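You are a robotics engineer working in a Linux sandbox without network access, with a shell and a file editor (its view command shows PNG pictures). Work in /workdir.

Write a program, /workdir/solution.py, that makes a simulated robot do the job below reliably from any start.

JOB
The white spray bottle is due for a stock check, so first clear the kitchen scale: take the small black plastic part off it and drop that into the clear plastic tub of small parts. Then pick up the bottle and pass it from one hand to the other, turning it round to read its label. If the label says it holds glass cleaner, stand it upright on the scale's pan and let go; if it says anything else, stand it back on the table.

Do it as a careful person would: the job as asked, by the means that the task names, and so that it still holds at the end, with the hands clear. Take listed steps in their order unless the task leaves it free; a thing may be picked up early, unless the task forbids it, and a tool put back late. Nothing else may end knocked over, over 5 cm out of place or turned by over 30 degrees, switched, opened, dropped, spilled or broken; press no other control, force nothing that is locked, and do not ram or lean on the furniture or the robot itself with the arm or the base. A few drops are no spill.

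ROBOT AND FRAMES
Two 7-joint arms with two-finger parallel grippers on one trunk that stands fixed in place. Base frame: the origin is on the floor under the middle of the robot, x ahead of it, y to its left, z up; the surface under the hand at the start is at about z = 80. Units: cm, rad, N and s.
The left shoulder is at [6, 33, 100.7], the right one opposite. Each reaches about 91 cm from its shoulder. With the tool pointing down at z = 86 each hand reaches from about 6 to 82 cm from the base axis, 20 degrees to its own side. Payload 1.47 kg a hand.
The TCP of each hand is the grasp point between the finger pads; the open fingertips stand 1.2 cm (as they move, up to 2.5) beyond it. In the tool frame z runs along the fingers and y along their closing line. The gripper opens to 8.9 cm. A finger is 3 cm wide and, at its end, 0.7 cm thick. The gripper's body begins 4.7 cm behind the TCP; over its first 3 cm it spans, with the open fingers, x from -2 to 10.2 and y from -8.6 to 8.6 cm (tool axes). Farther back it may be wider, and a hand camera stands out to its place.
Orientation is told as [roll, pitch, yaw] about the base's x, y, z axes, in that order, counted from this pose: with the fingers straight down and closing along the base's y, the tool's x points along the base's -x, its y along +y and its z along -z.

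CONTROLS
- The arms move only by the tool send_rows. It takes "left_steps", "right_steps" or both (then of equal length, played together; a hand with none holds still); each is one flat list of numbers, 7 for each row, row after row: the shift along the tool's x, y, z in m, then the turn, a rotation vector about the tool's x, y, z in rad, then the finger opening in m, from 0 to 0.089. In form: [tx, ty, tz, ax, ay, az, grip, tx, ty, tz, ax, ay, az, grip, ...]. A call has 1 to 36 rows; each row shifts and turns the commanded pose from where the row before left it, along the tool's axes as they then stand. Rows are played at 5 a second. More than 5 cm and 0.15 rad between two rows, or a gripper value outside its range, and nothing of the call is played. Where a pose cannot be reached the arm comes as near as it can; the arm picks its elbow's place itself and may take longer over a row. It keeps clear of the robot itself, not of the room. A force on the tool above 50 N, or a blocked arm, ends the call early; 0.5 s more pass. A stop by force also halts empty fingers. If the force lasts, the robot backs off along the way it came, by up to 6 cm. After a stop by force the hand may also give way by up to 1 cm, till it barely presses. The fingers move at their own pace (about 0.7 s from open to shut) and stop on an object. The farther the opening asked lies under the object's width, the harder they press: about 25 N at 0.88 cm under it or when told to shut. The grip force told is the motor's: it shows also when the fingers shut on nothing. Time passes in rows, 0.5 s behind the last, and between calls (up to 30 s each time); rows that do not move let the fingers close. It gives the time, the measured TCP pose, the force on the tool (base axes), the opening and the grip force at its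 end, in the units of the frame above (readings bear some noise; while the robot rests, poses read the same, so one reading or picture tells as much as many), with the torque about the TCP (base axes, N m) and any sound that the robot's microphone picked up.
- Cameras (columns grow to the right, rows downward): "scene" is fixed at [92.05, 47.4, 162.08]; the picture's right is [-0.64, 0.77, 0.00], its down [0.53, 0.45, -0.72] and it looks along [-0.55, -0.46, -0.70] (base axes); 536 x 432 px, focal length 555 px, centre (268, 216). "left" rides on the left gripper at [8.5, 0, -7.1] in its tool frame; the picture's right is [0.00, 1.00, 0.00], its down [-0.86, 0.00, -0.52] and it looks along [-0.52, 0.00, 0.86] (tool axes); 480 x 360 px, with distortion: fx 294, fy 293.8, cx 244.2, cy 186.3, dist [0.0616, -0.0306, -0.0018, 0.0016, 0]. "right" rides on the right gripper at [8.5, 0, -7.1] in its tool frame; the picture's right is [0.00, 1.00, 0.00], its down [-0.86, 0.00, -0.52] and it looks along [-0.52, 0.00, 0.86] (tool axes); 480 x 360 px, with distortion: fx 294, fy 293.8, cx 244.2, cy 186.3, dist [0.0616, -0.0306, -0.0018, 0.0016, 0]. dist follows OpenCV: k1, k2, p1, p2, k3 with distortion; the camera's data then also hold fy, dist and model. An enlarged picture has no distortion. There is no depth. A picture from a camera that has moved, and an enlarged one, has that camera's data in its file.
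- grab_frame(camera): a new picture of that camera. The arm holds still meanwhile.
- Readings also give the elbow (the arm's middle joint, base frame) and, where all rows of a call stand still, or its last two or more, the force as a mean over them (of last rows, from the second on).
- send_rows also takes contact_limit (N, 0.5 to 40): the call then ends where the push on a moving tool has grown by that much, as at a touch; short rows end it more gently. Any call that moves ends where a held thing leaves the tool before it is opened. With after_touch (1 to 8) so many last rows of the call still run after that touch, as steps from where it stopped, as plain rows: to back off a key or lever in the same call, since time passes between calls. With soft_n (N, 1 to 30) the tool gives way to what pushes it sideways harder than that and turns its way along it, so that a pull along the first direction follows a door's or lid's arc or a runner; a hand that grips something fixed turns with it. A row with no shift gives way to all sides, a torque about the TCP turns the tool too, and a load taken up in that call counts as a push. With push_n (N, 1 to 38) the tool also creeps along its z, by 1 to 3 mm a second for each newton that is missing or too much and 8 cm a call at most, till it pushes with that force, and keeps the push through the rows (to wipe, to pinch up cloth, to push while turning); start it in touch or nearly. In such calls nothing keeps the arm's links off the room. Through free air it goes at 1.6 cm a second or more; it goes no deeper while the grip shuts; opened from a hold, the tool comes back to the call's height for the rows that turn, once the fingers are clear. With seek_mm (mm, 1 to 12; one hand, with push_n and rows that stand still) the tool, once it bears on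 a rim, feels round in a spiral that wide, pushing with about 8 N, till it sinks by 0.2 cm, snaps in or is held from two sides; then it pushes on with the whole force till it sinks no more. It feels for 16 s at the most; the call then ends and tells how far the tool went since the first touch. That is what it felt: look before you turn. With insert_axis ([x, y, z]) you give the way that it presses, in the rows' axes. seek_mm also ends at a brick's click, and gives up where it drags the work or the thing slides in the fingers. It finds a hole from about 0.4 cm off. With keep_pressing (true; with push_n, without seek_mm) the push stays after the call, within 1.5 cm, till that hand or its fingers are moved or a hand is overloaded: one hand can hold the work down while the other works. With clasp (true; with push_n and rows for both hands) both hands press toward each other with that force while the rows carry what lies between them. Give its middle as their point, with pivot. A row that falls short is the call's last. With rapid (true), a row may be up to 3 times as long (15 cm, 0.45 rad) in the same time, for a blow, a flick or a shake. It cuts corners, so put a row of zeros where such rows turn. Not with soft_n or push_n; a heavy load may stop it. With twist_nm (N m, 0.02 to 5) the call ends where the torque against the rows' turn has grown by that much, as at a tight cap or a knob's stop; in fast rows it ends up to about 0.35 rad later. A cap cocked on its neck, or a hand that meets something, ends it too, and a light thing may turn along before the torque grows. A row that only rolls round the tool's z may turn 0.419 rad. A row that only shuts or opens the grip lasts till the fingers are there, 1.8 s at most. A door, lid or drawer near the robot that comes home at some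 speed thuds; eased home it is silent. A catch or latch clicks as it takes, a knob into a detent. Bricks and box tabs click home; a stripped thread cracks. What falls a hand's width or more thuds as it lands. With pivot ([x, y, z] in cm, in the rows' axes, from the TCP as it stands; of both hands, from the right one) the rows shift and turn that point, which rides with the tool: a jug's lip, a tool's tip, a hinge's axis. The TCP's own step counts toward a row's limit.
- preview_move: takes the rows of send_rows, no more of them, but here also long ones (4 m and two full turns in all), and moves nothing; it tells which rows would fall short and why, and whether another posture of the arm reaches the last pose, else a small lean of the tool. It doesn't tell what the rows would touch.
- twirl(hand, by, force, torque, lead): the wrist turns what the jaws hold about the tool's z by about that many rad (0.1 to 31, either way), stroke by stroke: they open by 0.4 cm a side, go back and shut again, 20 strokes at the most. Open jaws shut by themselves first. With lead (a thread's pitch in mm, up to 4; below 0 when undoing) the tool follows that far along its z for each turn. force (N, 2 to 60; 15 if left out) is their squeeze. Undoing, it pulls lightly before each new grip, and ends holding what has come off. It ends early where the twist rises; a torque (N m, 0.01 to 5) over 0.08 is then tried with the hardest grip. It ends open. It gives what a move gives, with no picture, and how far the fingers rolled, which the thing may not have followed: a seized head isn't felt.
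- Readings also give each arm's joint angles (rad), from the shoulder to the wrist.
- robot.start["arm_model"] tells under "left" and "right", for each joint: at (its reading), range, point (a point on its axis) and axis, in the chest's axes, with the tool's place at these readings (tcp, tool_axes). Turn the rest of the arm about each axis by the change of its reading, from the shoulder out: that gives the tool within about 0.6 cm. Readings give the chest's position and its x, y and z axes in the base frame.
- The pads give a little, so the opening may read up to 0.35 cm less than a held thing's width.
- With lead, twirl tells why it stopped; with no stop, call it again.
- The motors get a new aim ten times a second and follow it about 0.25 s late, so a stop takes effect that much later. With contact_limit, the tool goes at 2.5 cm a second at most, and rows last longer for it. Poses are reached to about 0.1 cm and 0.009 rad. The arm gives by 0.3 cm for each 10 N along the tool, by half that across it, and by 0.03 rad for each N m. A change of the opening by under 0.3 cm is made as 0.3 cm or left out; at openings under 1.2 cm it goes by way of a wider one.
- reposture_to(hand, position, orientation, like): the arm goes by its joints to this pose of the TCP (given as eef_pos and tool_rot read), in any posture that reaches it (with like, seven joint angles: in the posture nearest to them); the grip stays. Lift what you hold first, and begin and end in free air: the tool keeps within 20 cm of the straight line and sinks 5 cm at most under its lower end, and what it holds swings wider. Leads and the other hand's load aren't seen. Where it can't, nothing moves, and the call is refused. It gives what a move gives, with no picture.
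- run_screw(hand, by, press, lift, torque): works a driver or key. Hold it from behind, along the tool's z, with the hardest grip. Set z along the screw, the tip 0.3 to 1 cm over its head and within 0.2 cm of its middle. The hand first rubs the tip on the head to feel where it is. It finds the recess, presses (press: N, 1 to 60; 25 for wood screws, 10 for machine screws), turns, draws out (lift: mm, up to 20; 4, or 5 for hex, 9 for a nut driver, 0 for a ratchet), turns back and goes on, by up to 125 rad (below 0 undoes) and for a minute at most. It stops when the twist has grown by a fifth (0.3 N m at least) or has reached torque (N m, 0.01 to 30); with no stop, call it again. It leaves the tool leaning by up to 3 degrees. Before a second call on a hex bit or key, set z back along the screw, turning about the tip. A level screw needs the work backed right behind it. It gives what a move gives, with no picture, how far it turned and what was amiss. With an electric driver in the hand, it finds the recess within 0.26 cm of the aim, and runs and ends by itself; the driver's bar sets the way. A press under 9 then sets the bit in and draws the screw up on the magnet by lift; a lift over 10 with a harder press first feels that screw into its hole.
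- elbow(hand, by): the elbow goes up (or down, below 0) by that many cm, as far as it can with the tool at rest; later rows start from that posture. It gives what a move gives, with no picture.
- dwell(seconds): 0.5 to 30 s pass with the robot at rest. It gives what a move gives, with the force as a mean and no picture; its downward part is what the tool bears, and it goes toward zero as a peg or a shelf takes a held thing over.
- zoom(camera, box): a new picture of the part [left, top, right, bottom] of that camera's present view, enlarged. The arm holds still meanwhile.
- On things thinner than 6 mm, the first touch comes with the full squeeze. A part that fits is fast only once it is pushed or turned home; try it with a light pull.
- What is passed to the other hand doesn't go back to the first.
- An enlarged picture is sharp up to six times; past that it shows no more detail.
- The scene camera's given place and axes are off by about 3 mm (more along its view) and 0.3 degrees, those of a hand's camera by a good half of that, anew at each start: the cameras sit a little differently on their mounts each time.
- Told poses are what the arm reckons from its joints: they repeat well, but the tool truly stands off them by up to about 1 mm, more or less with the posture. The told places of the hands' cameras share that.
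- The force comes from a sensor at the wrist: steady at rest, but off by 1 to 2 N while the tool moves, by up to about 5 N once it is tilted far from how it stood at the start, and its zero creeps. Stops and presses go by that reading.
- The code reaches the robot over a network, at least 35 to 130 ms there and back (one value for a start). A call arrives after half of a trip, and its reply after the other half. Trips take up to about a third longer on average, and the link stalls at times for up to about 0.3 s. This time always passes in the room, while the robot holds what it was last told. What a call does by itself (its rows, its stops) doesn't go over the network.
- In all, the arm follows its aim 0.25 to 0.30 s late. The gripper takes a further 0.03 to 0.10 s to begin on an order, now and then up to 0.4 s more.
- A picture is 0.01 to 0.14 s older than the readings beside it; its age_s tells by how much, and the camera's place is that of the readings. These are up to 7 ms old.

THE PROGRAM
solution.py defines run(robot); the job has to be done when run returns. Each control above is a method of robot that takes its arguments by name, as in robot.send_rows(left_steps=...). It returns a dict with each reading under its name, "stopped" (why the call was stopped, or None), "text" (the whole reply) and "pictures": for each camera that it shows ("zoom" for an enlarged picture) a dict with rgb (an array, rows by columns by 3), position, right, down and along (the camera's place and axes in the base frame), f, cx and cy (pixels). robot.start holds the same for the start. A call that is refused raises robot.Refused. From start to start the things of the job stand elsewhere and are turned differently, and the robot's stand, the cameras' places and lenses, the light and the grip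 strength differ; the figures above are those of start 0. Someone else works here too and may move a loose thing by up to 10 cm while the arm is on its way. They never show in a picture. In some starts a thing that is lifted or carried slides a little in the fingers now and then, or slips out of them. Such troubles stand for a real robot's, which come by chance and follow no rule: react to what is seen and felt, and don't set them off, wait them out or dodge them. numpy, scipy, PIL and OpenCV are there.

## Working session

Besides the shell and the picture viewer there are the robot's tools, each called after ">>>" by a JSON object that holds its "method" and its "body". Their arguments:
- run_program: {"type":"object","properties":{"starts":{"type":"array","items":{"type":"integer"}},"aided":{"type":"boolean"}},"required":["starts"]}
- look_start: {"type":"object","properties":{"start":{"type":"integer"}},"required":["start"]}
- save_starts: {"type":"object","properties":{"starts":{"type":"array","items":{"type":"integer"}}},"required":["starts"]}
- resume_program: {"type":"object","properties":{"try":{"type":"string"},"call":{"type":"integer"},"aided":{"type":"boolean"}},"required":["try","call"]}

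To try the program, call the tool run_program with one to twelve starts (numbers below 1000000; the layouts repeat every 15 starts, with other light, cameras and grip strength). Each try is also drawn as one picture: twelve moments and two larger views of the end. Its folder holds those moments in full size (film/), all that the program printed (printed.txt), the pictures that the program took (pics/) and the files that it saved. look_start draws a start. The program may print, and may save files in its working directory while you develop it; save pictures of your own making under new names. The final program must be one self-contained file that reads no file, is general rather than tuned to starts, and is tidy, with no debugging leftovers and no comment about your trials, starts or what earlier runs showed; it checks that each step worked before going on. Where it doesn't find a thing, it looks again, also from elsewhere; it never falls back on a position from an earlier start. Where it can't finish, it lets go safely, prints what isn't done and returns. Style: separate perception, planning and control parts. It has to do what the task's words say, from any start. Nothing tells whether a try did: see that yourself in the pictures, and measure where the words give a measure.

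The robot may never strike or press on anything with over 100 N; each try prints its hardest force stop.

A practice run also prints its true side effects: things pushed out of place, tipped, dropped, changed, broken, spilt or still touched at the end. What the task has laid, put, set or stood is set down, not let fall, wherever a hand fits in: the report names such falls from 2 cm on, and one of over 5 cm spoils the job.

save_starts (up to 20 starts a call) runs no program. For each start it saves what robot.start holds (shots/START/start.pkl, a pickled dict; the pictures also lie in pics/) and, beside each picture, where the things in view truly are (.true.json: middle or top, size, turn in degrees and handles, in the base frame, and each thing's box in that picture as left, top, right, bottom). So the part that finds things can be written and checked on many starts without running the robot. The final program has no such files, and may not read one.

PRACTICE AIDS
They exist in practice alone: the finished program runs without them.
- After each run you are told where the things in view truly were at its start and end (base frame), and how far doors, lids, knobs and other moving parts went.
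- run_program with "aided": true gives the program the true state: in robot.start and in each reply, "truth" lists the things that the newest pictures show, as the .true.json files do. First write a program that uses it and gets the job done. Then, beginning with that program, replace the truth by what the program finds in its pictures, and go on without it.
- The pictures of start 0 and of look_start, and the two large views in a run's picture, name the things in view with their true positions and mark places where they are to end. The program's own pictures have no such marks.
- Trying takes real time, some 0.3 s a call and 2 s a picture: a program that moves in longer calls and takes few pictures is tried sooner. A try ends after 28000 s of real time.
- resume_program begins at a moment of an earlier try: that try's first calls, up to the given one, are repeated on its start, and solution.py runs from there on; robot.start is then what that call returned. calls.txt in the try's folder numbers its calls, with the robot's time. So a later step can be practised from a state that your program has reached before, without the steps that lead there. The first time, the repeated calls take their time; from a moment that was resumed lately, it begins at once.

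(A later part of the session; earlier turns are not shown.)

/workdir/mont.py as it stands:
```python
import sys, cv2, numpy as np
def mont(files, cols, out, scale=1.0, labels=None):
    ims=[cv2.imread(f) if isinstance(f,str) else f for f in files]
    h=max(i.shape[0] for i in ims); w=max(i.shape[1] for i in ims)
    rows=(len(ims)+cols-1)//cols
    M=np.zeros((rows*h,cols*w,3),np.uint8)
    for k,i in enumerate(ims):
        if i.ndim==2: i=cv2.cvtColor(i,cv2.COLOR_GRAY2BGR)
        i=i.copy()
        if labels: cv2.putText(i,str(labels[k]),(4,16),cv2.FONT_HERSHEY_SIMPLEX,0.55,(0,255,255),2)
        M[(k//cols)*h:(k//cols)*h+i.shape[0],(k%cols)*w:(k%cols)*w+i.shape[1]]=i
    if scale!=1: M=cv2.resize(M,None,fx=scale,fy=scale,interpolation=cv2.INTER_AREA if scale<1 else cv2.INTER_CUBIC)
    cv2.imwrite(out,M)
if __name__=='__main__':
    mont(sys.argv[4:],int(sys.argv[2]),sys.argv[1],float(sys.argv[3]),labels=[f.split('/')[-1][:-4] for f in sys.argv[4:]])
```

View /workdir/view/left_a.png

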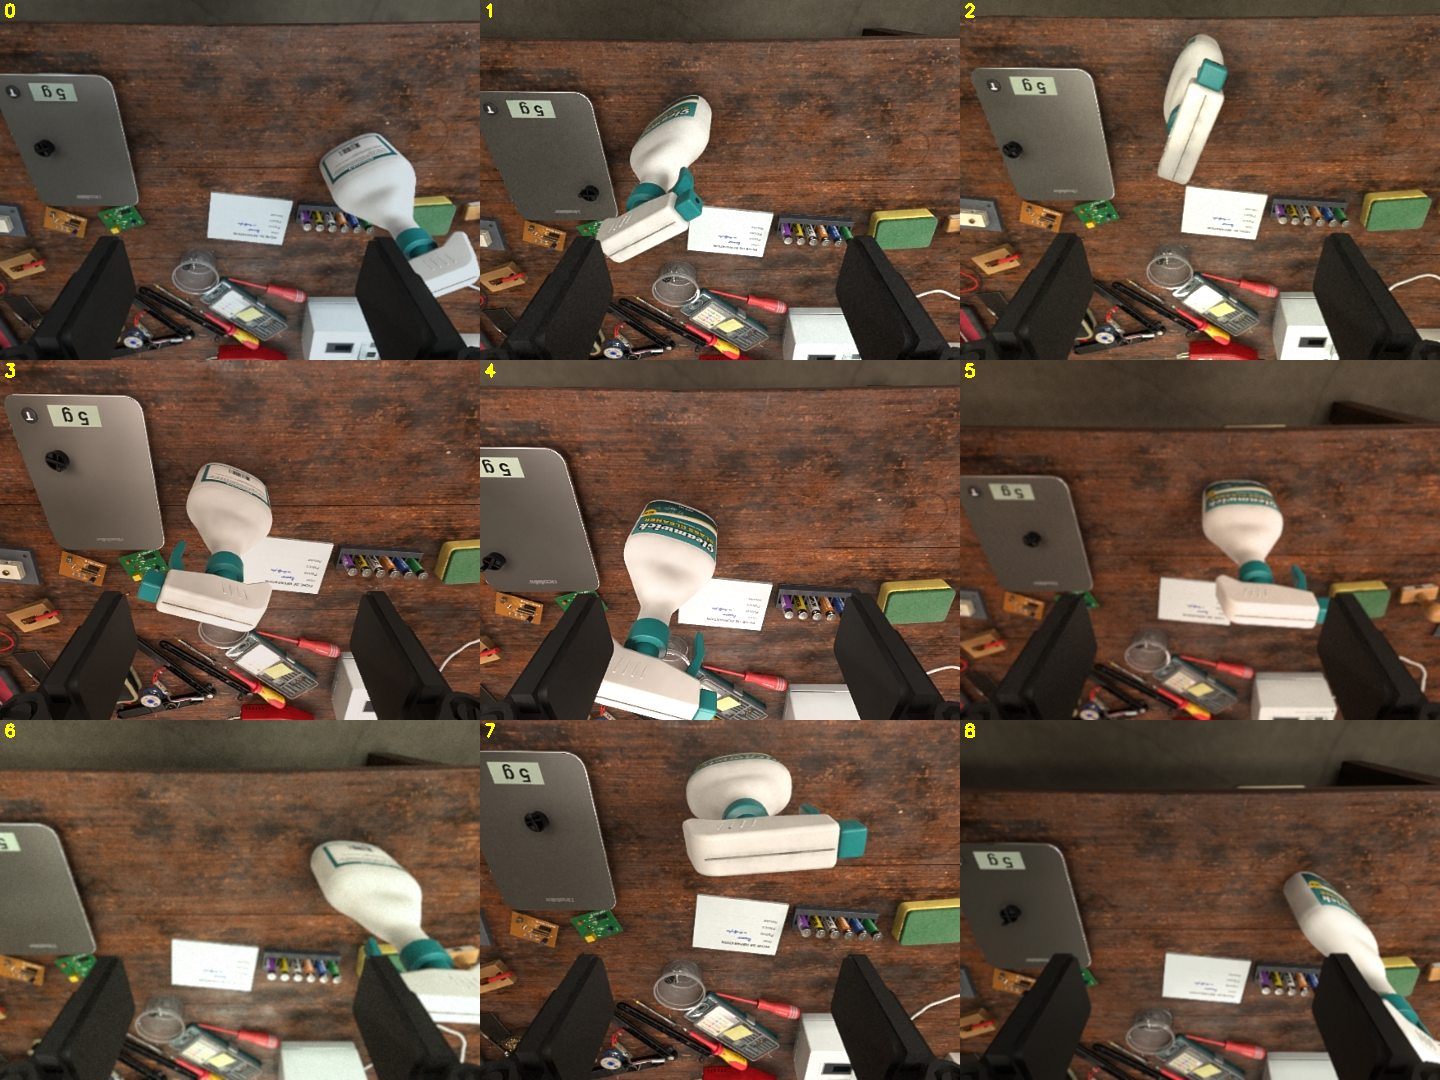

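View /workdir/view/right_a.png

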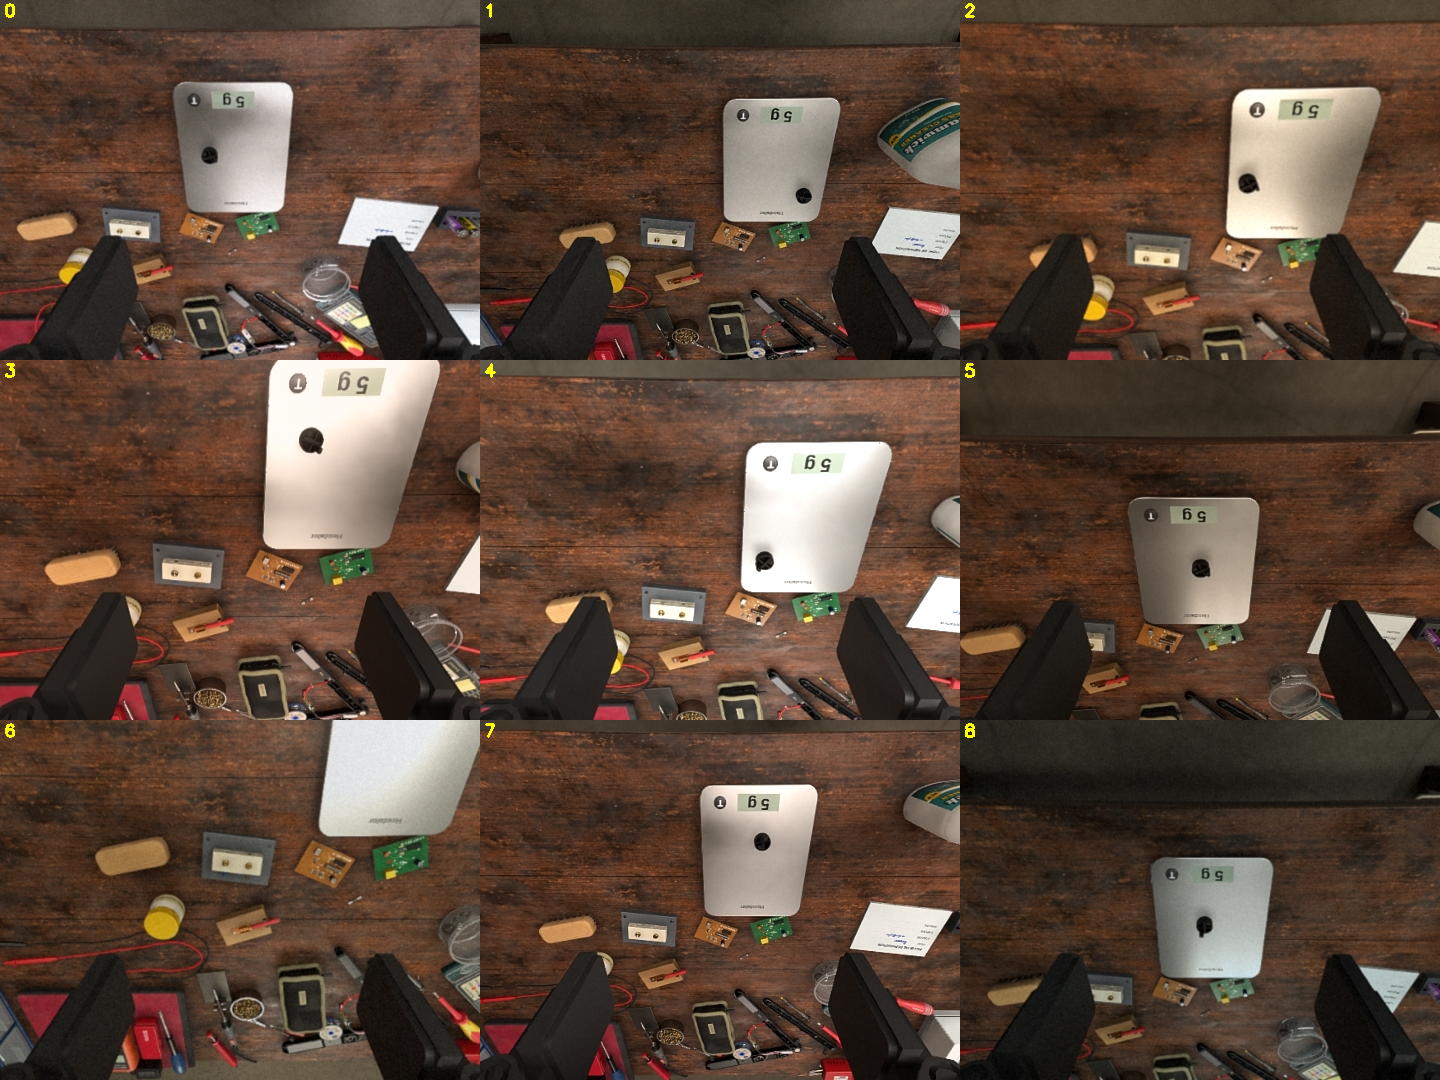

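```bash
cd /workdir; python3 -c "
import json,cv2,numpy as np
from mont import mont
ims=[];lab=[]
for i in range(15):
    for c in ['scene','left']:
        t=[t for t in json.load(open(f'shots/{i}/pics/000_{c}.true.json'))['things'] if t['name']=='spray bottle'][0]
        im=cv2.imread(f'shots/{i}/pics/000_{c}.png'); l,tp,r,b=t['box']
        cr=im[max(tp-5,0):b+5,max(l-5,0):r+5]
        s=min(260/cr.shape[1],300/cr.shape[0])
        cr=cv2.resize(cr,None,fx=s,fy=s,interpolation=cv2.INTER_CUBIC)
        if c=='left': cr=cr[::-1,::-1]
        ims.append(cr);lab.append(f'{i}{c[0]}')
mont(ims,6,'view/b.png',labels=lab)
"
```

```text
(no output)
```

View /workdir/view/b.png

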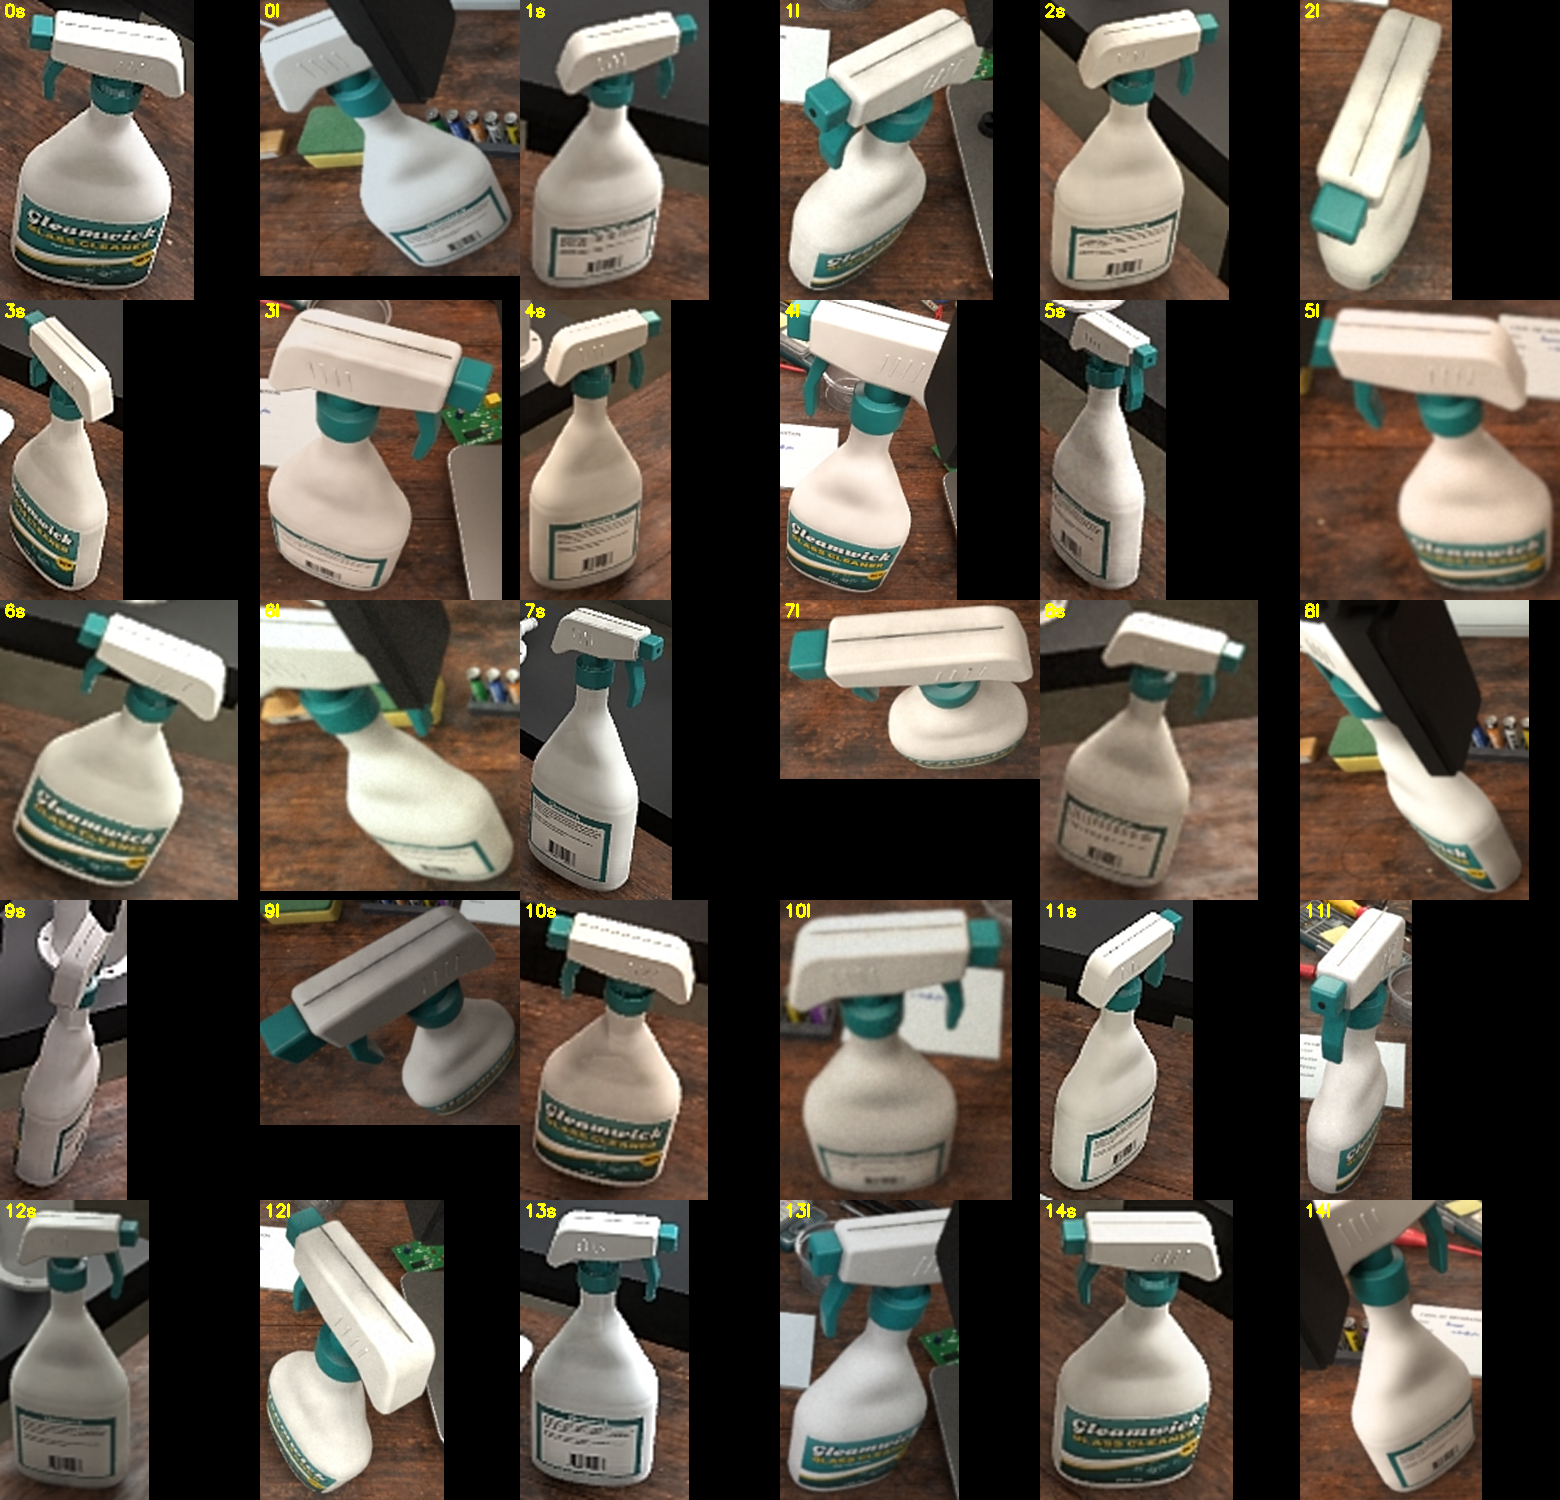

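```bash
cd /workdir; mkdir -p dev; cat > dev/base.py <<'E'
import numpy as np, cv2, pickle, time
from scipy.spatial.transform import Rotation as Rot
R0=np.diag([-1.,1.,-1.])
def rot_of(rpy): return Rot.from_euler('xyz',rpy).as_matrix()@R0
def rpy_of(R): return Rot.from_matrix(R@R0.T).as_euler('xyz')
def unit(v):
    v=np.asarray(v,float); return v/np.linalg.norm(v)
def frame(z,x):
    z=unit(z); x=np.asarray(x,float); x=unit(x-z*(x@z)); return np.column_stack([x,np.cross(z,x),z])
CAM=np.array([8.5,0,-7.1]); CAMR=np.array([[0,1,0],[-0.857,0,-0.515],[-0.515,0,0.857]]).T
def cam_pose(eye,target,up):
    a=unit(np.subtract(target,eye)); d=-np.asarray(up,float); d=unit(d-a*(d@a)); r=np.cross(d,a)
    R=np.column_stack([r,d,a])@CAMR.T
    R=Rot.from_matrix(R).as_matrix()
    return np.asarray(eye)-R@CAM,R
class Bot:
    def __init__(s,robot):
        s.r=robot; s.last=robot.start; s.grip={'left':8.9,'right':8.9}; s.shots=[]
    def pose(s,h): return np.array(s.last[h+'_eef_pos']),rot_of(s.last[h+'_tool_rot'])
    def rows(s,h,way,step=3.0,turn=0.13,grip=None):
        p,R=s.pose(h); out=[]
        if grip is not None: s.grip[h]=grip
        for q,Q in way:
            rv=Rot.from_matrix(R.T@Q).as_rotvec(); n=max(1,int(np.ceil(max(np.linalg.norm(q-p)/step,np.linalg.norm(rv)/turn))))
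            d=(np.asarray(q)-p)/n; dR=Rot.from_rotvec(rv/n).as_matrix()
            for i in range(n):
                out.append([*(R.T@d/100),*(rv/n),s.grip[h]/100]); R=R@dR
            p=np.asarray(q,float)
        return out
    def go(s,h,way,step=3.0,turn=0.13,grip=None,**kw):
        rows=s.rows(h,way,step,turn,grip)
        for i in range(0,len(rows),36):
            s.last=s.r.send_rows(**{h+'_steps':[float(v) for r in rows[i:i+36] for v in r]},**kw)
            if s.last['stopped']: print('STOP',s.last['stopped']); break
        p,R=s.pose(h); print(h,'t',s.last['t'],'err',np.round(p-way[-1][0],2),round(np.linalg.norm(Rot.from_matrix(R.T@way[-1][1]).as_rotvec()),3),s.last[h+'_joint angles'],'F',s.last[h+'_force'],s.last[h+'_wrist_torque'],'w',s.last[h+'_grip_width'],s.last[h+'_grip_force'],list(s.last['pictures']))
        return s.last
    def shot(s,c,tag='',box=None):
        r=s.r.grab_frame(camera=c) if box is None else s.r.zoom(camera=c,box=box)
        pic=r['pictures'][c if box is None else 'zoom']; s.shots.append(dict(tag=tag,cam=c,pic=pic,truth=r.get('truth'),read={k:v for k,v in r.items() if k not in('pictures','truth')})); return r
    def save(s): pickle.dump(s.shots,open('shots.pkl','wb'))
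def thing(r,name):
    T=r['truth']
    if isinstance(T,dict):
        T=T.get('things') or [t for v in T.values() for t in (v['things'] if isinstance(v,dict) else v)]
    return [t for t in T if t['name']==name][0]
E
cat > dev/e1.py <<'E'
def run(robot):
    b=Bot(robot)
    print(type(robot.start['truth']), str(robot.start['truth'])[:300])
    part=np.array(thing(robot.start,'swivel housing')['centre']); bt=thing(robot.start,'spray bottle'); bc=np.array(bt['centre']); tub=np.array(thing(robot.start,'plastic tub')['centre'])
    p,R=b.pose('left'); r=b.go('left',[(p+[0,0,8],R)]); print(r['text'])
    b.go('left',[(np.array([30,40,126.]),R)])
    rows=b.rows('right',[(np.array([79,2,88.]),R0)],step=100,turn=5)
    r=robot.preview_move(right_steps=[float(v) for q in rows for v in q]); print({k:v for k,v in r.items() if k!='pictures'})
    b.go('right',[(part+[0,0,10],R0)])
    r=b.shot('right','part'); print(r['text'],r.keys())
    x=thing(r,'swivel housing')['box']; print(x)
    r=b.shot('right','partz',[x[0]-20,x[1]-20,x[2]+20,x[3]+20]); print(r['text'],{k:(v.shape if k=='rgb' else v) for k,v in r['pictures']['zoom'].items()})
    # side view of the part
    Rr=frame([0,1,-0.5],[0,0,1]); 
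    b.go('right',[(part+[0,-12,14],frame([0,0,-1],[0,1,0])),(part+[0,-16,9],frame([0,1,-0.4],[0,0,1]))])
    r=b.shot('right','partside'); x=thing(r,'swivel housing')['box']
    b.shot('right','partsidez',[x[0]-15,x[1]-15,x[2]+15,x[3]+15])
    # bottle side views
    yaw=np.radians(bt['yaw']); 
    b.go('right',[(part+[0,-16,20],frame([0,1,-0.4],[0,0,1]))])
    b.go('right',[cam_pose(bc+[0,-32,10],bc+[0,0,-2],[0,0,1])])
    r=b.shot('right','bside'); x=thing(r,'spray bottle')['box']
    b.shot('right','bsidez',[x[0]-10,x[1]-10,x[2]+10,x[3]+10])
    x=thing(robot.start,'spray bottle')['box']
    r=b.shot('scene','sc'); x=thing(r,'spray bottle')['box']
    b.shot('scene','scz',[x[0]-10,x[1]-10,x[2]+10,x[3]+10])
    x=thing(r,'plastic tub')['box']
    b.shot('scene','tubz',[x[0]-10,x[1]-10,x[2]+10,x[3]+10])
    b.save()
E
cat dev/base.py dev/e1.py > solution.py
```

```text
(no output)
```

>>> {"method": "run_program", "body": {"starts": [0], "aided": true}}

```text
start 0: the program crashed; ended at 6 s after 5 calls; force stops 0; side effects: none; picture: runs/002_start0/film.png
truly, at the start (base frame, cm): swivel housing middle [47.7, -18.8, 82.9], turned -74.0 degrees; plastic tub middle [74.2, 2.3, 82.4], turned -137.0 degrees; spray bottle middle [49.8, 29.1, 93.5], turned 121.0 degrees; kitchen scale pan top [49.8, -15.0, 81.8], turned -90.0 degrees; spray bottle trigger middle [51.7, 25.9, 102.5], turned to -0.0 degrees (shut 0.0, open 20.0); kitchen scale tare button middle [39.4, -20.5, 81.9], slid to -0.0 (shut 0.0, open 0.2); kitchen scale middle [48.0, -15.0, 80.9], turned -90.0 degrees; rechargeable battery middle [60.8, 22.6, 82.8], turned -15.0 degrees; rechargeable battery middle [61.0, 24.8, 82.8], turned -38.0 degrees; lamp driver board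 middle [62.5, -11.0, 80.9], turned -71.0 degrees; rechargeable battery middle [61.1, 26.9, 82.8], turned -61.0 degrees
truly, at the end (base frame, cm): swivel housing middle [47.7, -18.8, 82.9], turned -74.0 degrees; plastic tub middle [74.2, 2.3, 82.4], turned -137.0 degrees; spray bottle middle [49.8, 29.1, 93.5], turned 121.0 degrees; kitchen scale pan top [49.8, -15.0, 81.8], turned -90.0 degrees; kitchen scale middle [48.0, -15.0, 80.9], turned -90.0 degrees; kitchen scale tare button middle [39.4, -20.5, 81.9], slid to -0.0 (shut 0.0, open 0.2); radio board middle [63.5, -21.5, 80.9], turned -114.0 degrees; lamp driver board middle [62.5, -11.0, 80.9], turned -71.0 degrees; slotted terminal screw middle [62.7, -32.4, 82.8], turned to 0.0 degrees (shut 0.0, open 340.0); terminal block middle [62.5, -34.0, 81.3], turned -97.0 degrees; sooted glass fuse middle [69.6, -15.8, 80.3], turned -55.0 degrees; stripped cable end middle [73.1, -30.7, 82.0], turned -70.0 degrees; cable lug block middle [74.0, -33.0, 81.2], turned -70.0 degrees; cleaning brush middle [61.5, -48.0, 81.7], turned -78.0 degrees; hinge cap middle [74.7, -0.2, 80.9], turned -145.0 degrees; spray bottle trigger middle [51.7, 25.9, 102.5], turned to -0.0 degrees (shut 0.0, open 20.0)
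truly, parts that move: spray bottle trigger turns from 0 (shut) to 20 (open) degrees: -0 at the start, -0 to -0 on the way, -0 at the end; kitchen scale tare button slides from 0 (shut) to 2 (open) mm: -0 at the start, -0 to -0 on the way, -0 at the end; slotted terminal screw turns from 0 (shut) to 340 (open) degrees: 0 at the start, 0 to 0 on the way, 0 at the end; cross-head terminal screw turns from 0 (shut) to 340 (open) degrees: 0 at the start, 0 to 0 on the way, 0 at the end
113, 1.684, -2.457]
right_elbow: [4.7, -38.42, 129.91]
left joints allow a turn about the tool's z of: [0.524, -5.585]
chest position: [0.02, -0.01, 100.69]
chest axes: [[1.0, 0.0, -0.0001], [0.0, 1.0, 0.0], [0.0001, 0.0, 1.0]]
left t 3.8 err [ 0.02  0.05 -0.01] 0.003 [0.901, -0.71, -0.497, 1.606, -0.377, 2.149, -2.843] F [0.4, -0.3, 0.2] [0.03, 0.05, 0.0] w 8.87 0.2 []
{'stopped': None, 'text': 'right hand would fall short: row 1 (row 1: the arm is stretched; short by 13.6 cm and 0.0 rad; no clear posture reaches the last pose from here)', 'right hand would fall short': 'row 1 (row 1: the arm is stretched; short by 13.6 cm and 0.0 rad; no clear posture reaches the last pose from here)', 'truth': [{'name': 'swivel housing', 'centre': [47.7, -18.8, 82.9], 'size': [2.5, 2.5, 2.3], 'yaw': -74.0, 'tilt': 0, 'foot_top_z': [81.8, 84.1]}, {'name': 'plastic tub', 'centre': [74.2, 2.3, 82.4], 'size': [8.6, 8.6, 4.7], 'yaw': -137.0, 'tilt': 0, 'foot_top_z': [80.0, 84.7]}, {'name': 'spray bottle', 'centre': [49.8, 29.1, 93.5], 'size': [11.1, 5.8, 27.0], 'yaw': 121.0, 'tilt': 0, 'foot_top_z': [80.0, 107.0]}, {'name': 'kitchen scale pan', 'top': [49.8, -15.0, 81.8], 'size': [14.6, 14.0], 'yaw': -90.0}, {'name': 'spray bottle trigger', 'centre': [51.7, 25.9, 102.5], 'handles': [[52.1, 25.3, 102.0]], 'moves':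 'turns', 'axis': [0.86, 0.51, 0.0], 'pivot': [51.5, 26.3, 104.8], 'now': -0.0, 'shut_open': [0.0, 20.0]}, {'name': 'kitchen scale tare button', 'centre': [39.4, -20.5, 81.9], 'handles': [[39.4, -20.5, 82.1]], 'moves': 'slides', 'axis': [0.0, 0.0, -1.0], 'now': -0.0, 'shut_open': [0.0, 0.2]}, {'name': 'kitchen scale', 'centre': [48.0, -15.0, 80.9], 'size': [17.0, 22.0, 1.8], 'yaw': -90.0, 'tilt': 0, 'foot_top_z': [80.0, 81.8]}, {'name': 'lamp driver board', 'centre': [62.5, -11.0, 80.9], 'size': [7.0, 5.0, 1.9], 'yaw': -71.0, 'tilt': 0, 'foot_top_z': [80.0, 81.9]}]}
right t 6.2 err [ 0.01  0.01 -0.06] 0.004 [0.901, -0.058, -0.565, 2.211, -0.033, 0.983, -2.787] F [-0.1, 0.0, 0.3] [-0.01, -0.02, -0.01] w 8.87 0.1 []
taken dict_keys(['stopped', 'text', 'taken', 'truth', 'pictures'])
Traceback (most recent call last):
  File "solution.py", line 56, in run
    x=thing(r,'swivel housing')['box']; print(x)
      ~~~~~~~~~~~~~~~~~~~~~~~~~^^^^^^^
KeyError: 'box'
```

```bash
cd /workdir; cat >> dev/base.py <<'E'
def project(pic,P):
    P=np.atleast_2d(P)-pic['position']; z=P@pic['along']; x=P@pic['right']/z; y=P@pic['down']/z
    if 'dist' in pic:
        k1,k2,p1,p2,k3=pic['dist']; r2=x*x+y*y; g=1+k1*r2+k2*r2*r2+k3*r2**3
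        x,y=x*g+2*p1*x*y+p2*(r2+2*x*x),y*g+p1*(r2+2*y*y)+2*p2*x*y
    return np.column_stack([pic['f']*x+pic['cx'],pic.get('fy',pic['f'])*y+pic['cy']])
def boxof(pic,c,half):
    import itertools
    uv=project(pic,np.array([np.array(c)+np.array(s)*half for s in itertools.product([-1,1],repeat=3)]))
    h,w=pic['rgb'].shape[:2]
    return [int(max(0,uv[:,0].min())),int(max(0,uv[:,1].min())),int(min(w,uv[:,0].max())),int(min(h,uv[:,1].max()))]
E
cat > dev/e1.py <<'E'
def run(robot):
    b=Bot(robot)
    part=np.array(thing(robot.start,'swivel housing')['centre']); bt=thing(robot.start,'spray bottle'); bc=np.array(bt['centre']); tub=np.array(thing(robot.start,'plastic tub')['centre'])
    def both(c,tag,ctr,half):
        r=b.shot(c,tag); r=b.shot(c,tag+'z',boxof(r['pictures'][c],ctr,np.array(half))); print(r['text'],{k:(v.shape if k=='rgb' else v) for k,v in r['pictures']['zoom'].items()})
    p,R=b.pose('left'); r=b.go('left',[(p+[0,0,8],R)])
    b.go('right',[(part+[0,0,10],R0)])
    both('right','part',part,[2,2,2])
    b.go('right',[(part+[0,-12,14],frame([0,0,-1],[0,1,0])),(part+[0,-16,4],frame([0,1,-0.4],[0,0,1]))])
    both('right','partside',part,[2,2,2])
    b.go('right',[(part+[0,-16,20],frame([0,1,-0.4],[0,0,1]))])
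    yaw=np.radians(bt['yaw']); ax=np.array([np.cos(yaw),np.sin(yaw),0]); n=np.array([-ax[1],ax[0],0])
    print('normal',n)
    b.go('left',[(np.array([30,40,126.]),R)])
    for k,(d,hz) in enumerate([(n*32,10),(-ax*32,10)]):
        if d[1]>0: d=-d
        b.go('right',[cam_pose(bc+d+[0,0,hz],bc+[0,0,-1],[0,0,1])])
        both('right',f'b{k}',bc,[6,6,14])
    both('scene','sc',bc,[6,6,14])
    both('scene','tub',tub,[5,5,3])
    b.save()
E
cat dev/base.py dev/e1.py > solution.py
```

```text
(no output)
```

>>> {"method": "run_program", "body": {"starts": [4], "aided": true}}

```text
start 4: the program ran to its end; ended at 21 s after 19 calls; force stops 0; side effects: none; picture: runs/003_start4/film.png
truly, at the start (base frame, cm): swivel housing middle [52.8, -20.2, 82.9], turned 141.0 degrees; plastic tub middle [74.2, 2.3, 82.4], turned -137.0 degrees; spray bottle middle [47.6, 6.8, 93.5], turned -112.0 degrees; kitchen scale pan top [49.8, -15.0, 81.8], turned -90.0 degrees; spray bottle trigger middle [48.9, 10.2, 102.5], turned to -0.0 degrees (shut 0.0, open 20.0); kitchen scale tare button middle [39.4, -20.5, 81.9], slid to -0.0 (shut 0.0, open 0.2); kitchen scale middle [48.0, -15.0, 80.9], turned -90.0 degrees; slotted terminal screw middle [62.7, -32.4, 82.8], turned to 0.0 degrees (shut 0.0, open 340.0); cross-head terminal screw middle [62.3, -35.6, 82.8], turned to 0.0 degrees (shut 0.0, open 340.0); rechargeable battery middle [60.8, 22.6, 82.8], turned -15.0 degrees; terminal block middle [62.5, -34.0, 81.3], turned -97.0 degrees; radio board middle [63.5, -21.5, 80.9], turned -114.0 degrees; rechargeable battery middle [61.0, 24.8, 82.8], turned -38.0 degrees; rechargeable battery middle [61.1, 26.9, 82.8], turned -61.0 degrees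; repair form pad middle [62.9, 12.6, 80.3], turned -97.0 degrees; lamp driver board middle [62.5, -11.0, 80.9], turned -71.0 degrees
truly, at the end (base frame, cm): swivel housing middle [52.8, -20.2, 82.9], turned 141.0 degrees; plastic tub middle [74.2, 2.3, 82.4], turned -137.0 degrees; spray bottle middle [47.6, 6.8, 93.5], turned -112.0 degrees; kitchen scale pan top [49.8, -15.0, 81.8], turned -90.0 degrees; kitchen scale tare button middle [39.4, -20.5, 81.9], slid to -0.0 (shut 0.0, open 0.2); kitchen scale middle [48.0, -15.0, 80.9], turned -90.0 degrees; spray bottle trigger middle [48.9, 10.2, 102.5], turned to -0.0 degrees (shut 0.0, open 20.0); lamp driver board middle [62.5, -11.0, 80.9], turned -71.0 degrees; radio board middle [63.5, -21.5, 80.9], turned -114.0 degrees; terminal block middle [62.5, -34.0, 81.3], turned -97.0 degrees; sooted glass fuse middle [69.6, -15.8, 80.3], turned -55.0 degrees; stripped cable end middle [73.1, -30.7, 82.0], turned -70.0 degrees; repair form pad middle [62.9, 12.6, 80.3], turned -97.0 degrees; small screw middle [71.9, 1.0, 80.6], turned 140.0 degrees; small screw middle [72.0, 2.0, 80.6], turned 153.0 degrees; small screw middle [72.9, 0.2, 80.6], turned -174.0 degrees
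truly, parts that move: spray bottle trigger turns from 0 (shut) to 20 (open) degrees: -0 at the start, -0 to -0 on the way, -0 at the end; kitchen scale tare button slides from 0 (shut) to 2 (open) mm: -0 at the start, -0 to -0 on the way, -0 at the end; slotted terminal screw turns from 0 (shut) to 340 (open) degrees: 0 at the start, 0 to 0 on the way, 0 at the end; cross-head terminal screw turns from 0 (shut) to 340 (open) degrees: 0 at the start, 0 to 0 on the way, 0 at the end
4, 1.0e+00, 1.2e-03]), 'down': array([ 0.8558, -0.0009,  0.5173]), 'along': array([ 5.173e-01,  8.000e-04, -8.558e-01]), 'f': 1257.6, 'cx': 247.3, 'cy': 282.5, 'age_s': 0.043, 'rgb': (358, 480, 3)}
right t 9.3 err [-0.04  0.01 -0.13] 0.003 [1.799, -0.888, -2.14, 1.913, 0.384, 1.227, -2.154] F [0.3, 0.6, 0.8] [-0.12, 0.03, 0.05] w 8.87 0.2 []
4.80 times; it has an f, cx and cy of its own {'position': array([ 52.87, -39.6 ,  97.25]), 'right': array([ 1.e+00, -2.e-04,  1.e-03]), 'down': array([ 5.000e-04, -7.965e-01, -6.046e-01]), 'along': array([ 0.001 ,  0.6046, -0.7965]), 'f': 1411.9, 'cx': 248.1, 'cy': 599.3, 'age_s': 0.036, 'rgb': (358, 480, 3)}
right t 11.7 err [0.04 0.03 0.11] 0.001 [1.642, -0.639, -1.918, 1.831, 0.541, 1.463, -1.974] F [0.3, 1.1, 0.6] [-0.13, 0.02, 0.03] w 8.87 0.1 []
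normal [ 0.92718385 -0.37460659  0.        ]
left t 14.3 err [-0.03  0.02 -0.02] 0.004 [0.843, -0.695, -0.482, 1.613, -0.356, 2.133, -2.878] F [0.4, -0.1, 0.2] [0.01, 0.05, 0.0] w 8.87 0.1 []
right t 16.9 err [ -7.64 -15.85   2.89] 0.611 [2.789, -1.497, -1.819, 0.48, 0.152, 2.094, -1.574] F [0.0, 0.0, -0.2] [0.03, 0.02, 0.02] w 8.87 0.0 []
1.45 times; it has an f, cx and cy of its own {'position': array([ 66.13, -22.36, 108.51]), 'right': array([ 0.8016,  0.5914, -0.0879]), 'down': array([ 0.2816, -0.5032, -0.817 ]), 'along': array([-0.5274,  0.6302, -0.5699]), 'f': 425.1, 'cx': 205.6, 'cy': 263.5, 'age_s': 0.025, 'rgb': (358, 480, 3)}
right t 19.9 err [-0.03 -0.06  0.12] 0.005 [1.211, -1.665, -1.792, 2.962, 0.578, 0.222, -2.367] F [-0.1, 1.0, -0.4] [0.09, -0.04, -0.03] w 8.87 0.0 []
1.20 times; it has an f, cx and cy of its own {'position': array([ 35.74, -22.88, 103.6 ]), 'right': array([ 0.9289, -0.3704,  0.0036]), 'down': array([-0.1171, -0.3031, -0.9458]), 'along': array([ 0.3513,  0.8781, -0.325 ]), 'f': 351.4, 'cx': 229.0, 'cy': 188.2, 'age_s': 0.033, 'rgb': (358, 480, 3)}
2.27 times; it has an f, cx and cy of its own {'position': array([ 96.93, -48.93, 151.69]), 'right': array([0.6973, 0.7168, 0.    ]), 'down': array([ 0.4566, -0.4442, -0.7709]), 'along': array([-0.5526,  0.5375, -0.637 ]), 'f': 1246.3, 'cx': 187.3, 'cy': 254.7, 'age_s': 0.032, 'rgb': (432, 536, 3)}
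4.32 times; it has an f, cx and cy of its own {'position': array([ 96.93, -48.93, 151.69]), 'right': array([0.6973, 0.7168, 0.    ]), 'down': array([ 0.4566, -0.4442, -0.7709]), 'along': array([-0.5526,  0.5375, -0.637 ]), 'f': 2368.0, 'cx': -321.7, 'cy': -362.9, 'age_s': 0.024, 'rgb': (432, 536, 3)}
```

```bash
cd /workdir; ls -R runs/003_start4 | head -60; cat runs/003_start4/calls.txt | cut -c1-200 | head -8; python3 -c "
import pickle
from mont import mont
S=pickle.load(open('runs/003_start4/shots.pkl','rb'))
mont([s['pic']['rgb'][...,::-1] for s in S if s['tag'] not in('sc','tub')],4,'view/a.png',labels=[s['tag'] for s in S if s['tag'] not in('sc','tub')],scale=0.8)
"
```

```text
runs/003_start4:
calls.txt
film
film.png
pics
printed.txt
shots.pkl
solution.py

runs/003_start4/film:
00_0s.png
01_0s.png
02_9s.png
03_9s.png
04_17s.png
05_17s.png
06_20s.png
07_20s.png
08_21s.png
09_21s.png
10_21s.png
11_21s.png

runs/003_start4/pics:
000_left.json
000_left.png
000_right.json
000_right.png
000_scene.json
000_scene.png
003_right.json
003_right.png
004_zoom.json
004_zoom.png
007_right.json
007_right.png
008_zoom.json
008_zoom.png
013_right.json
013_right.png
014_zoom.json
014_zoom.png
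016_right.json
016_right.png
017_zoom.json
017_zoom.png
018_scene.json
018_scene.png
019_zoom.json
019_zoom.png
020_scene.json
020_scene.png
021_zoom.json
021_zoom.png
1 1.2 s send_rows
2 3.6 s send_rows
3 3.7 s grab_frame
4 3.9 s zoom
5 9.3 s send_rows
6 9.5 s grab_frame
7 9.6 s zoom
8 11.7 s send_rows
```

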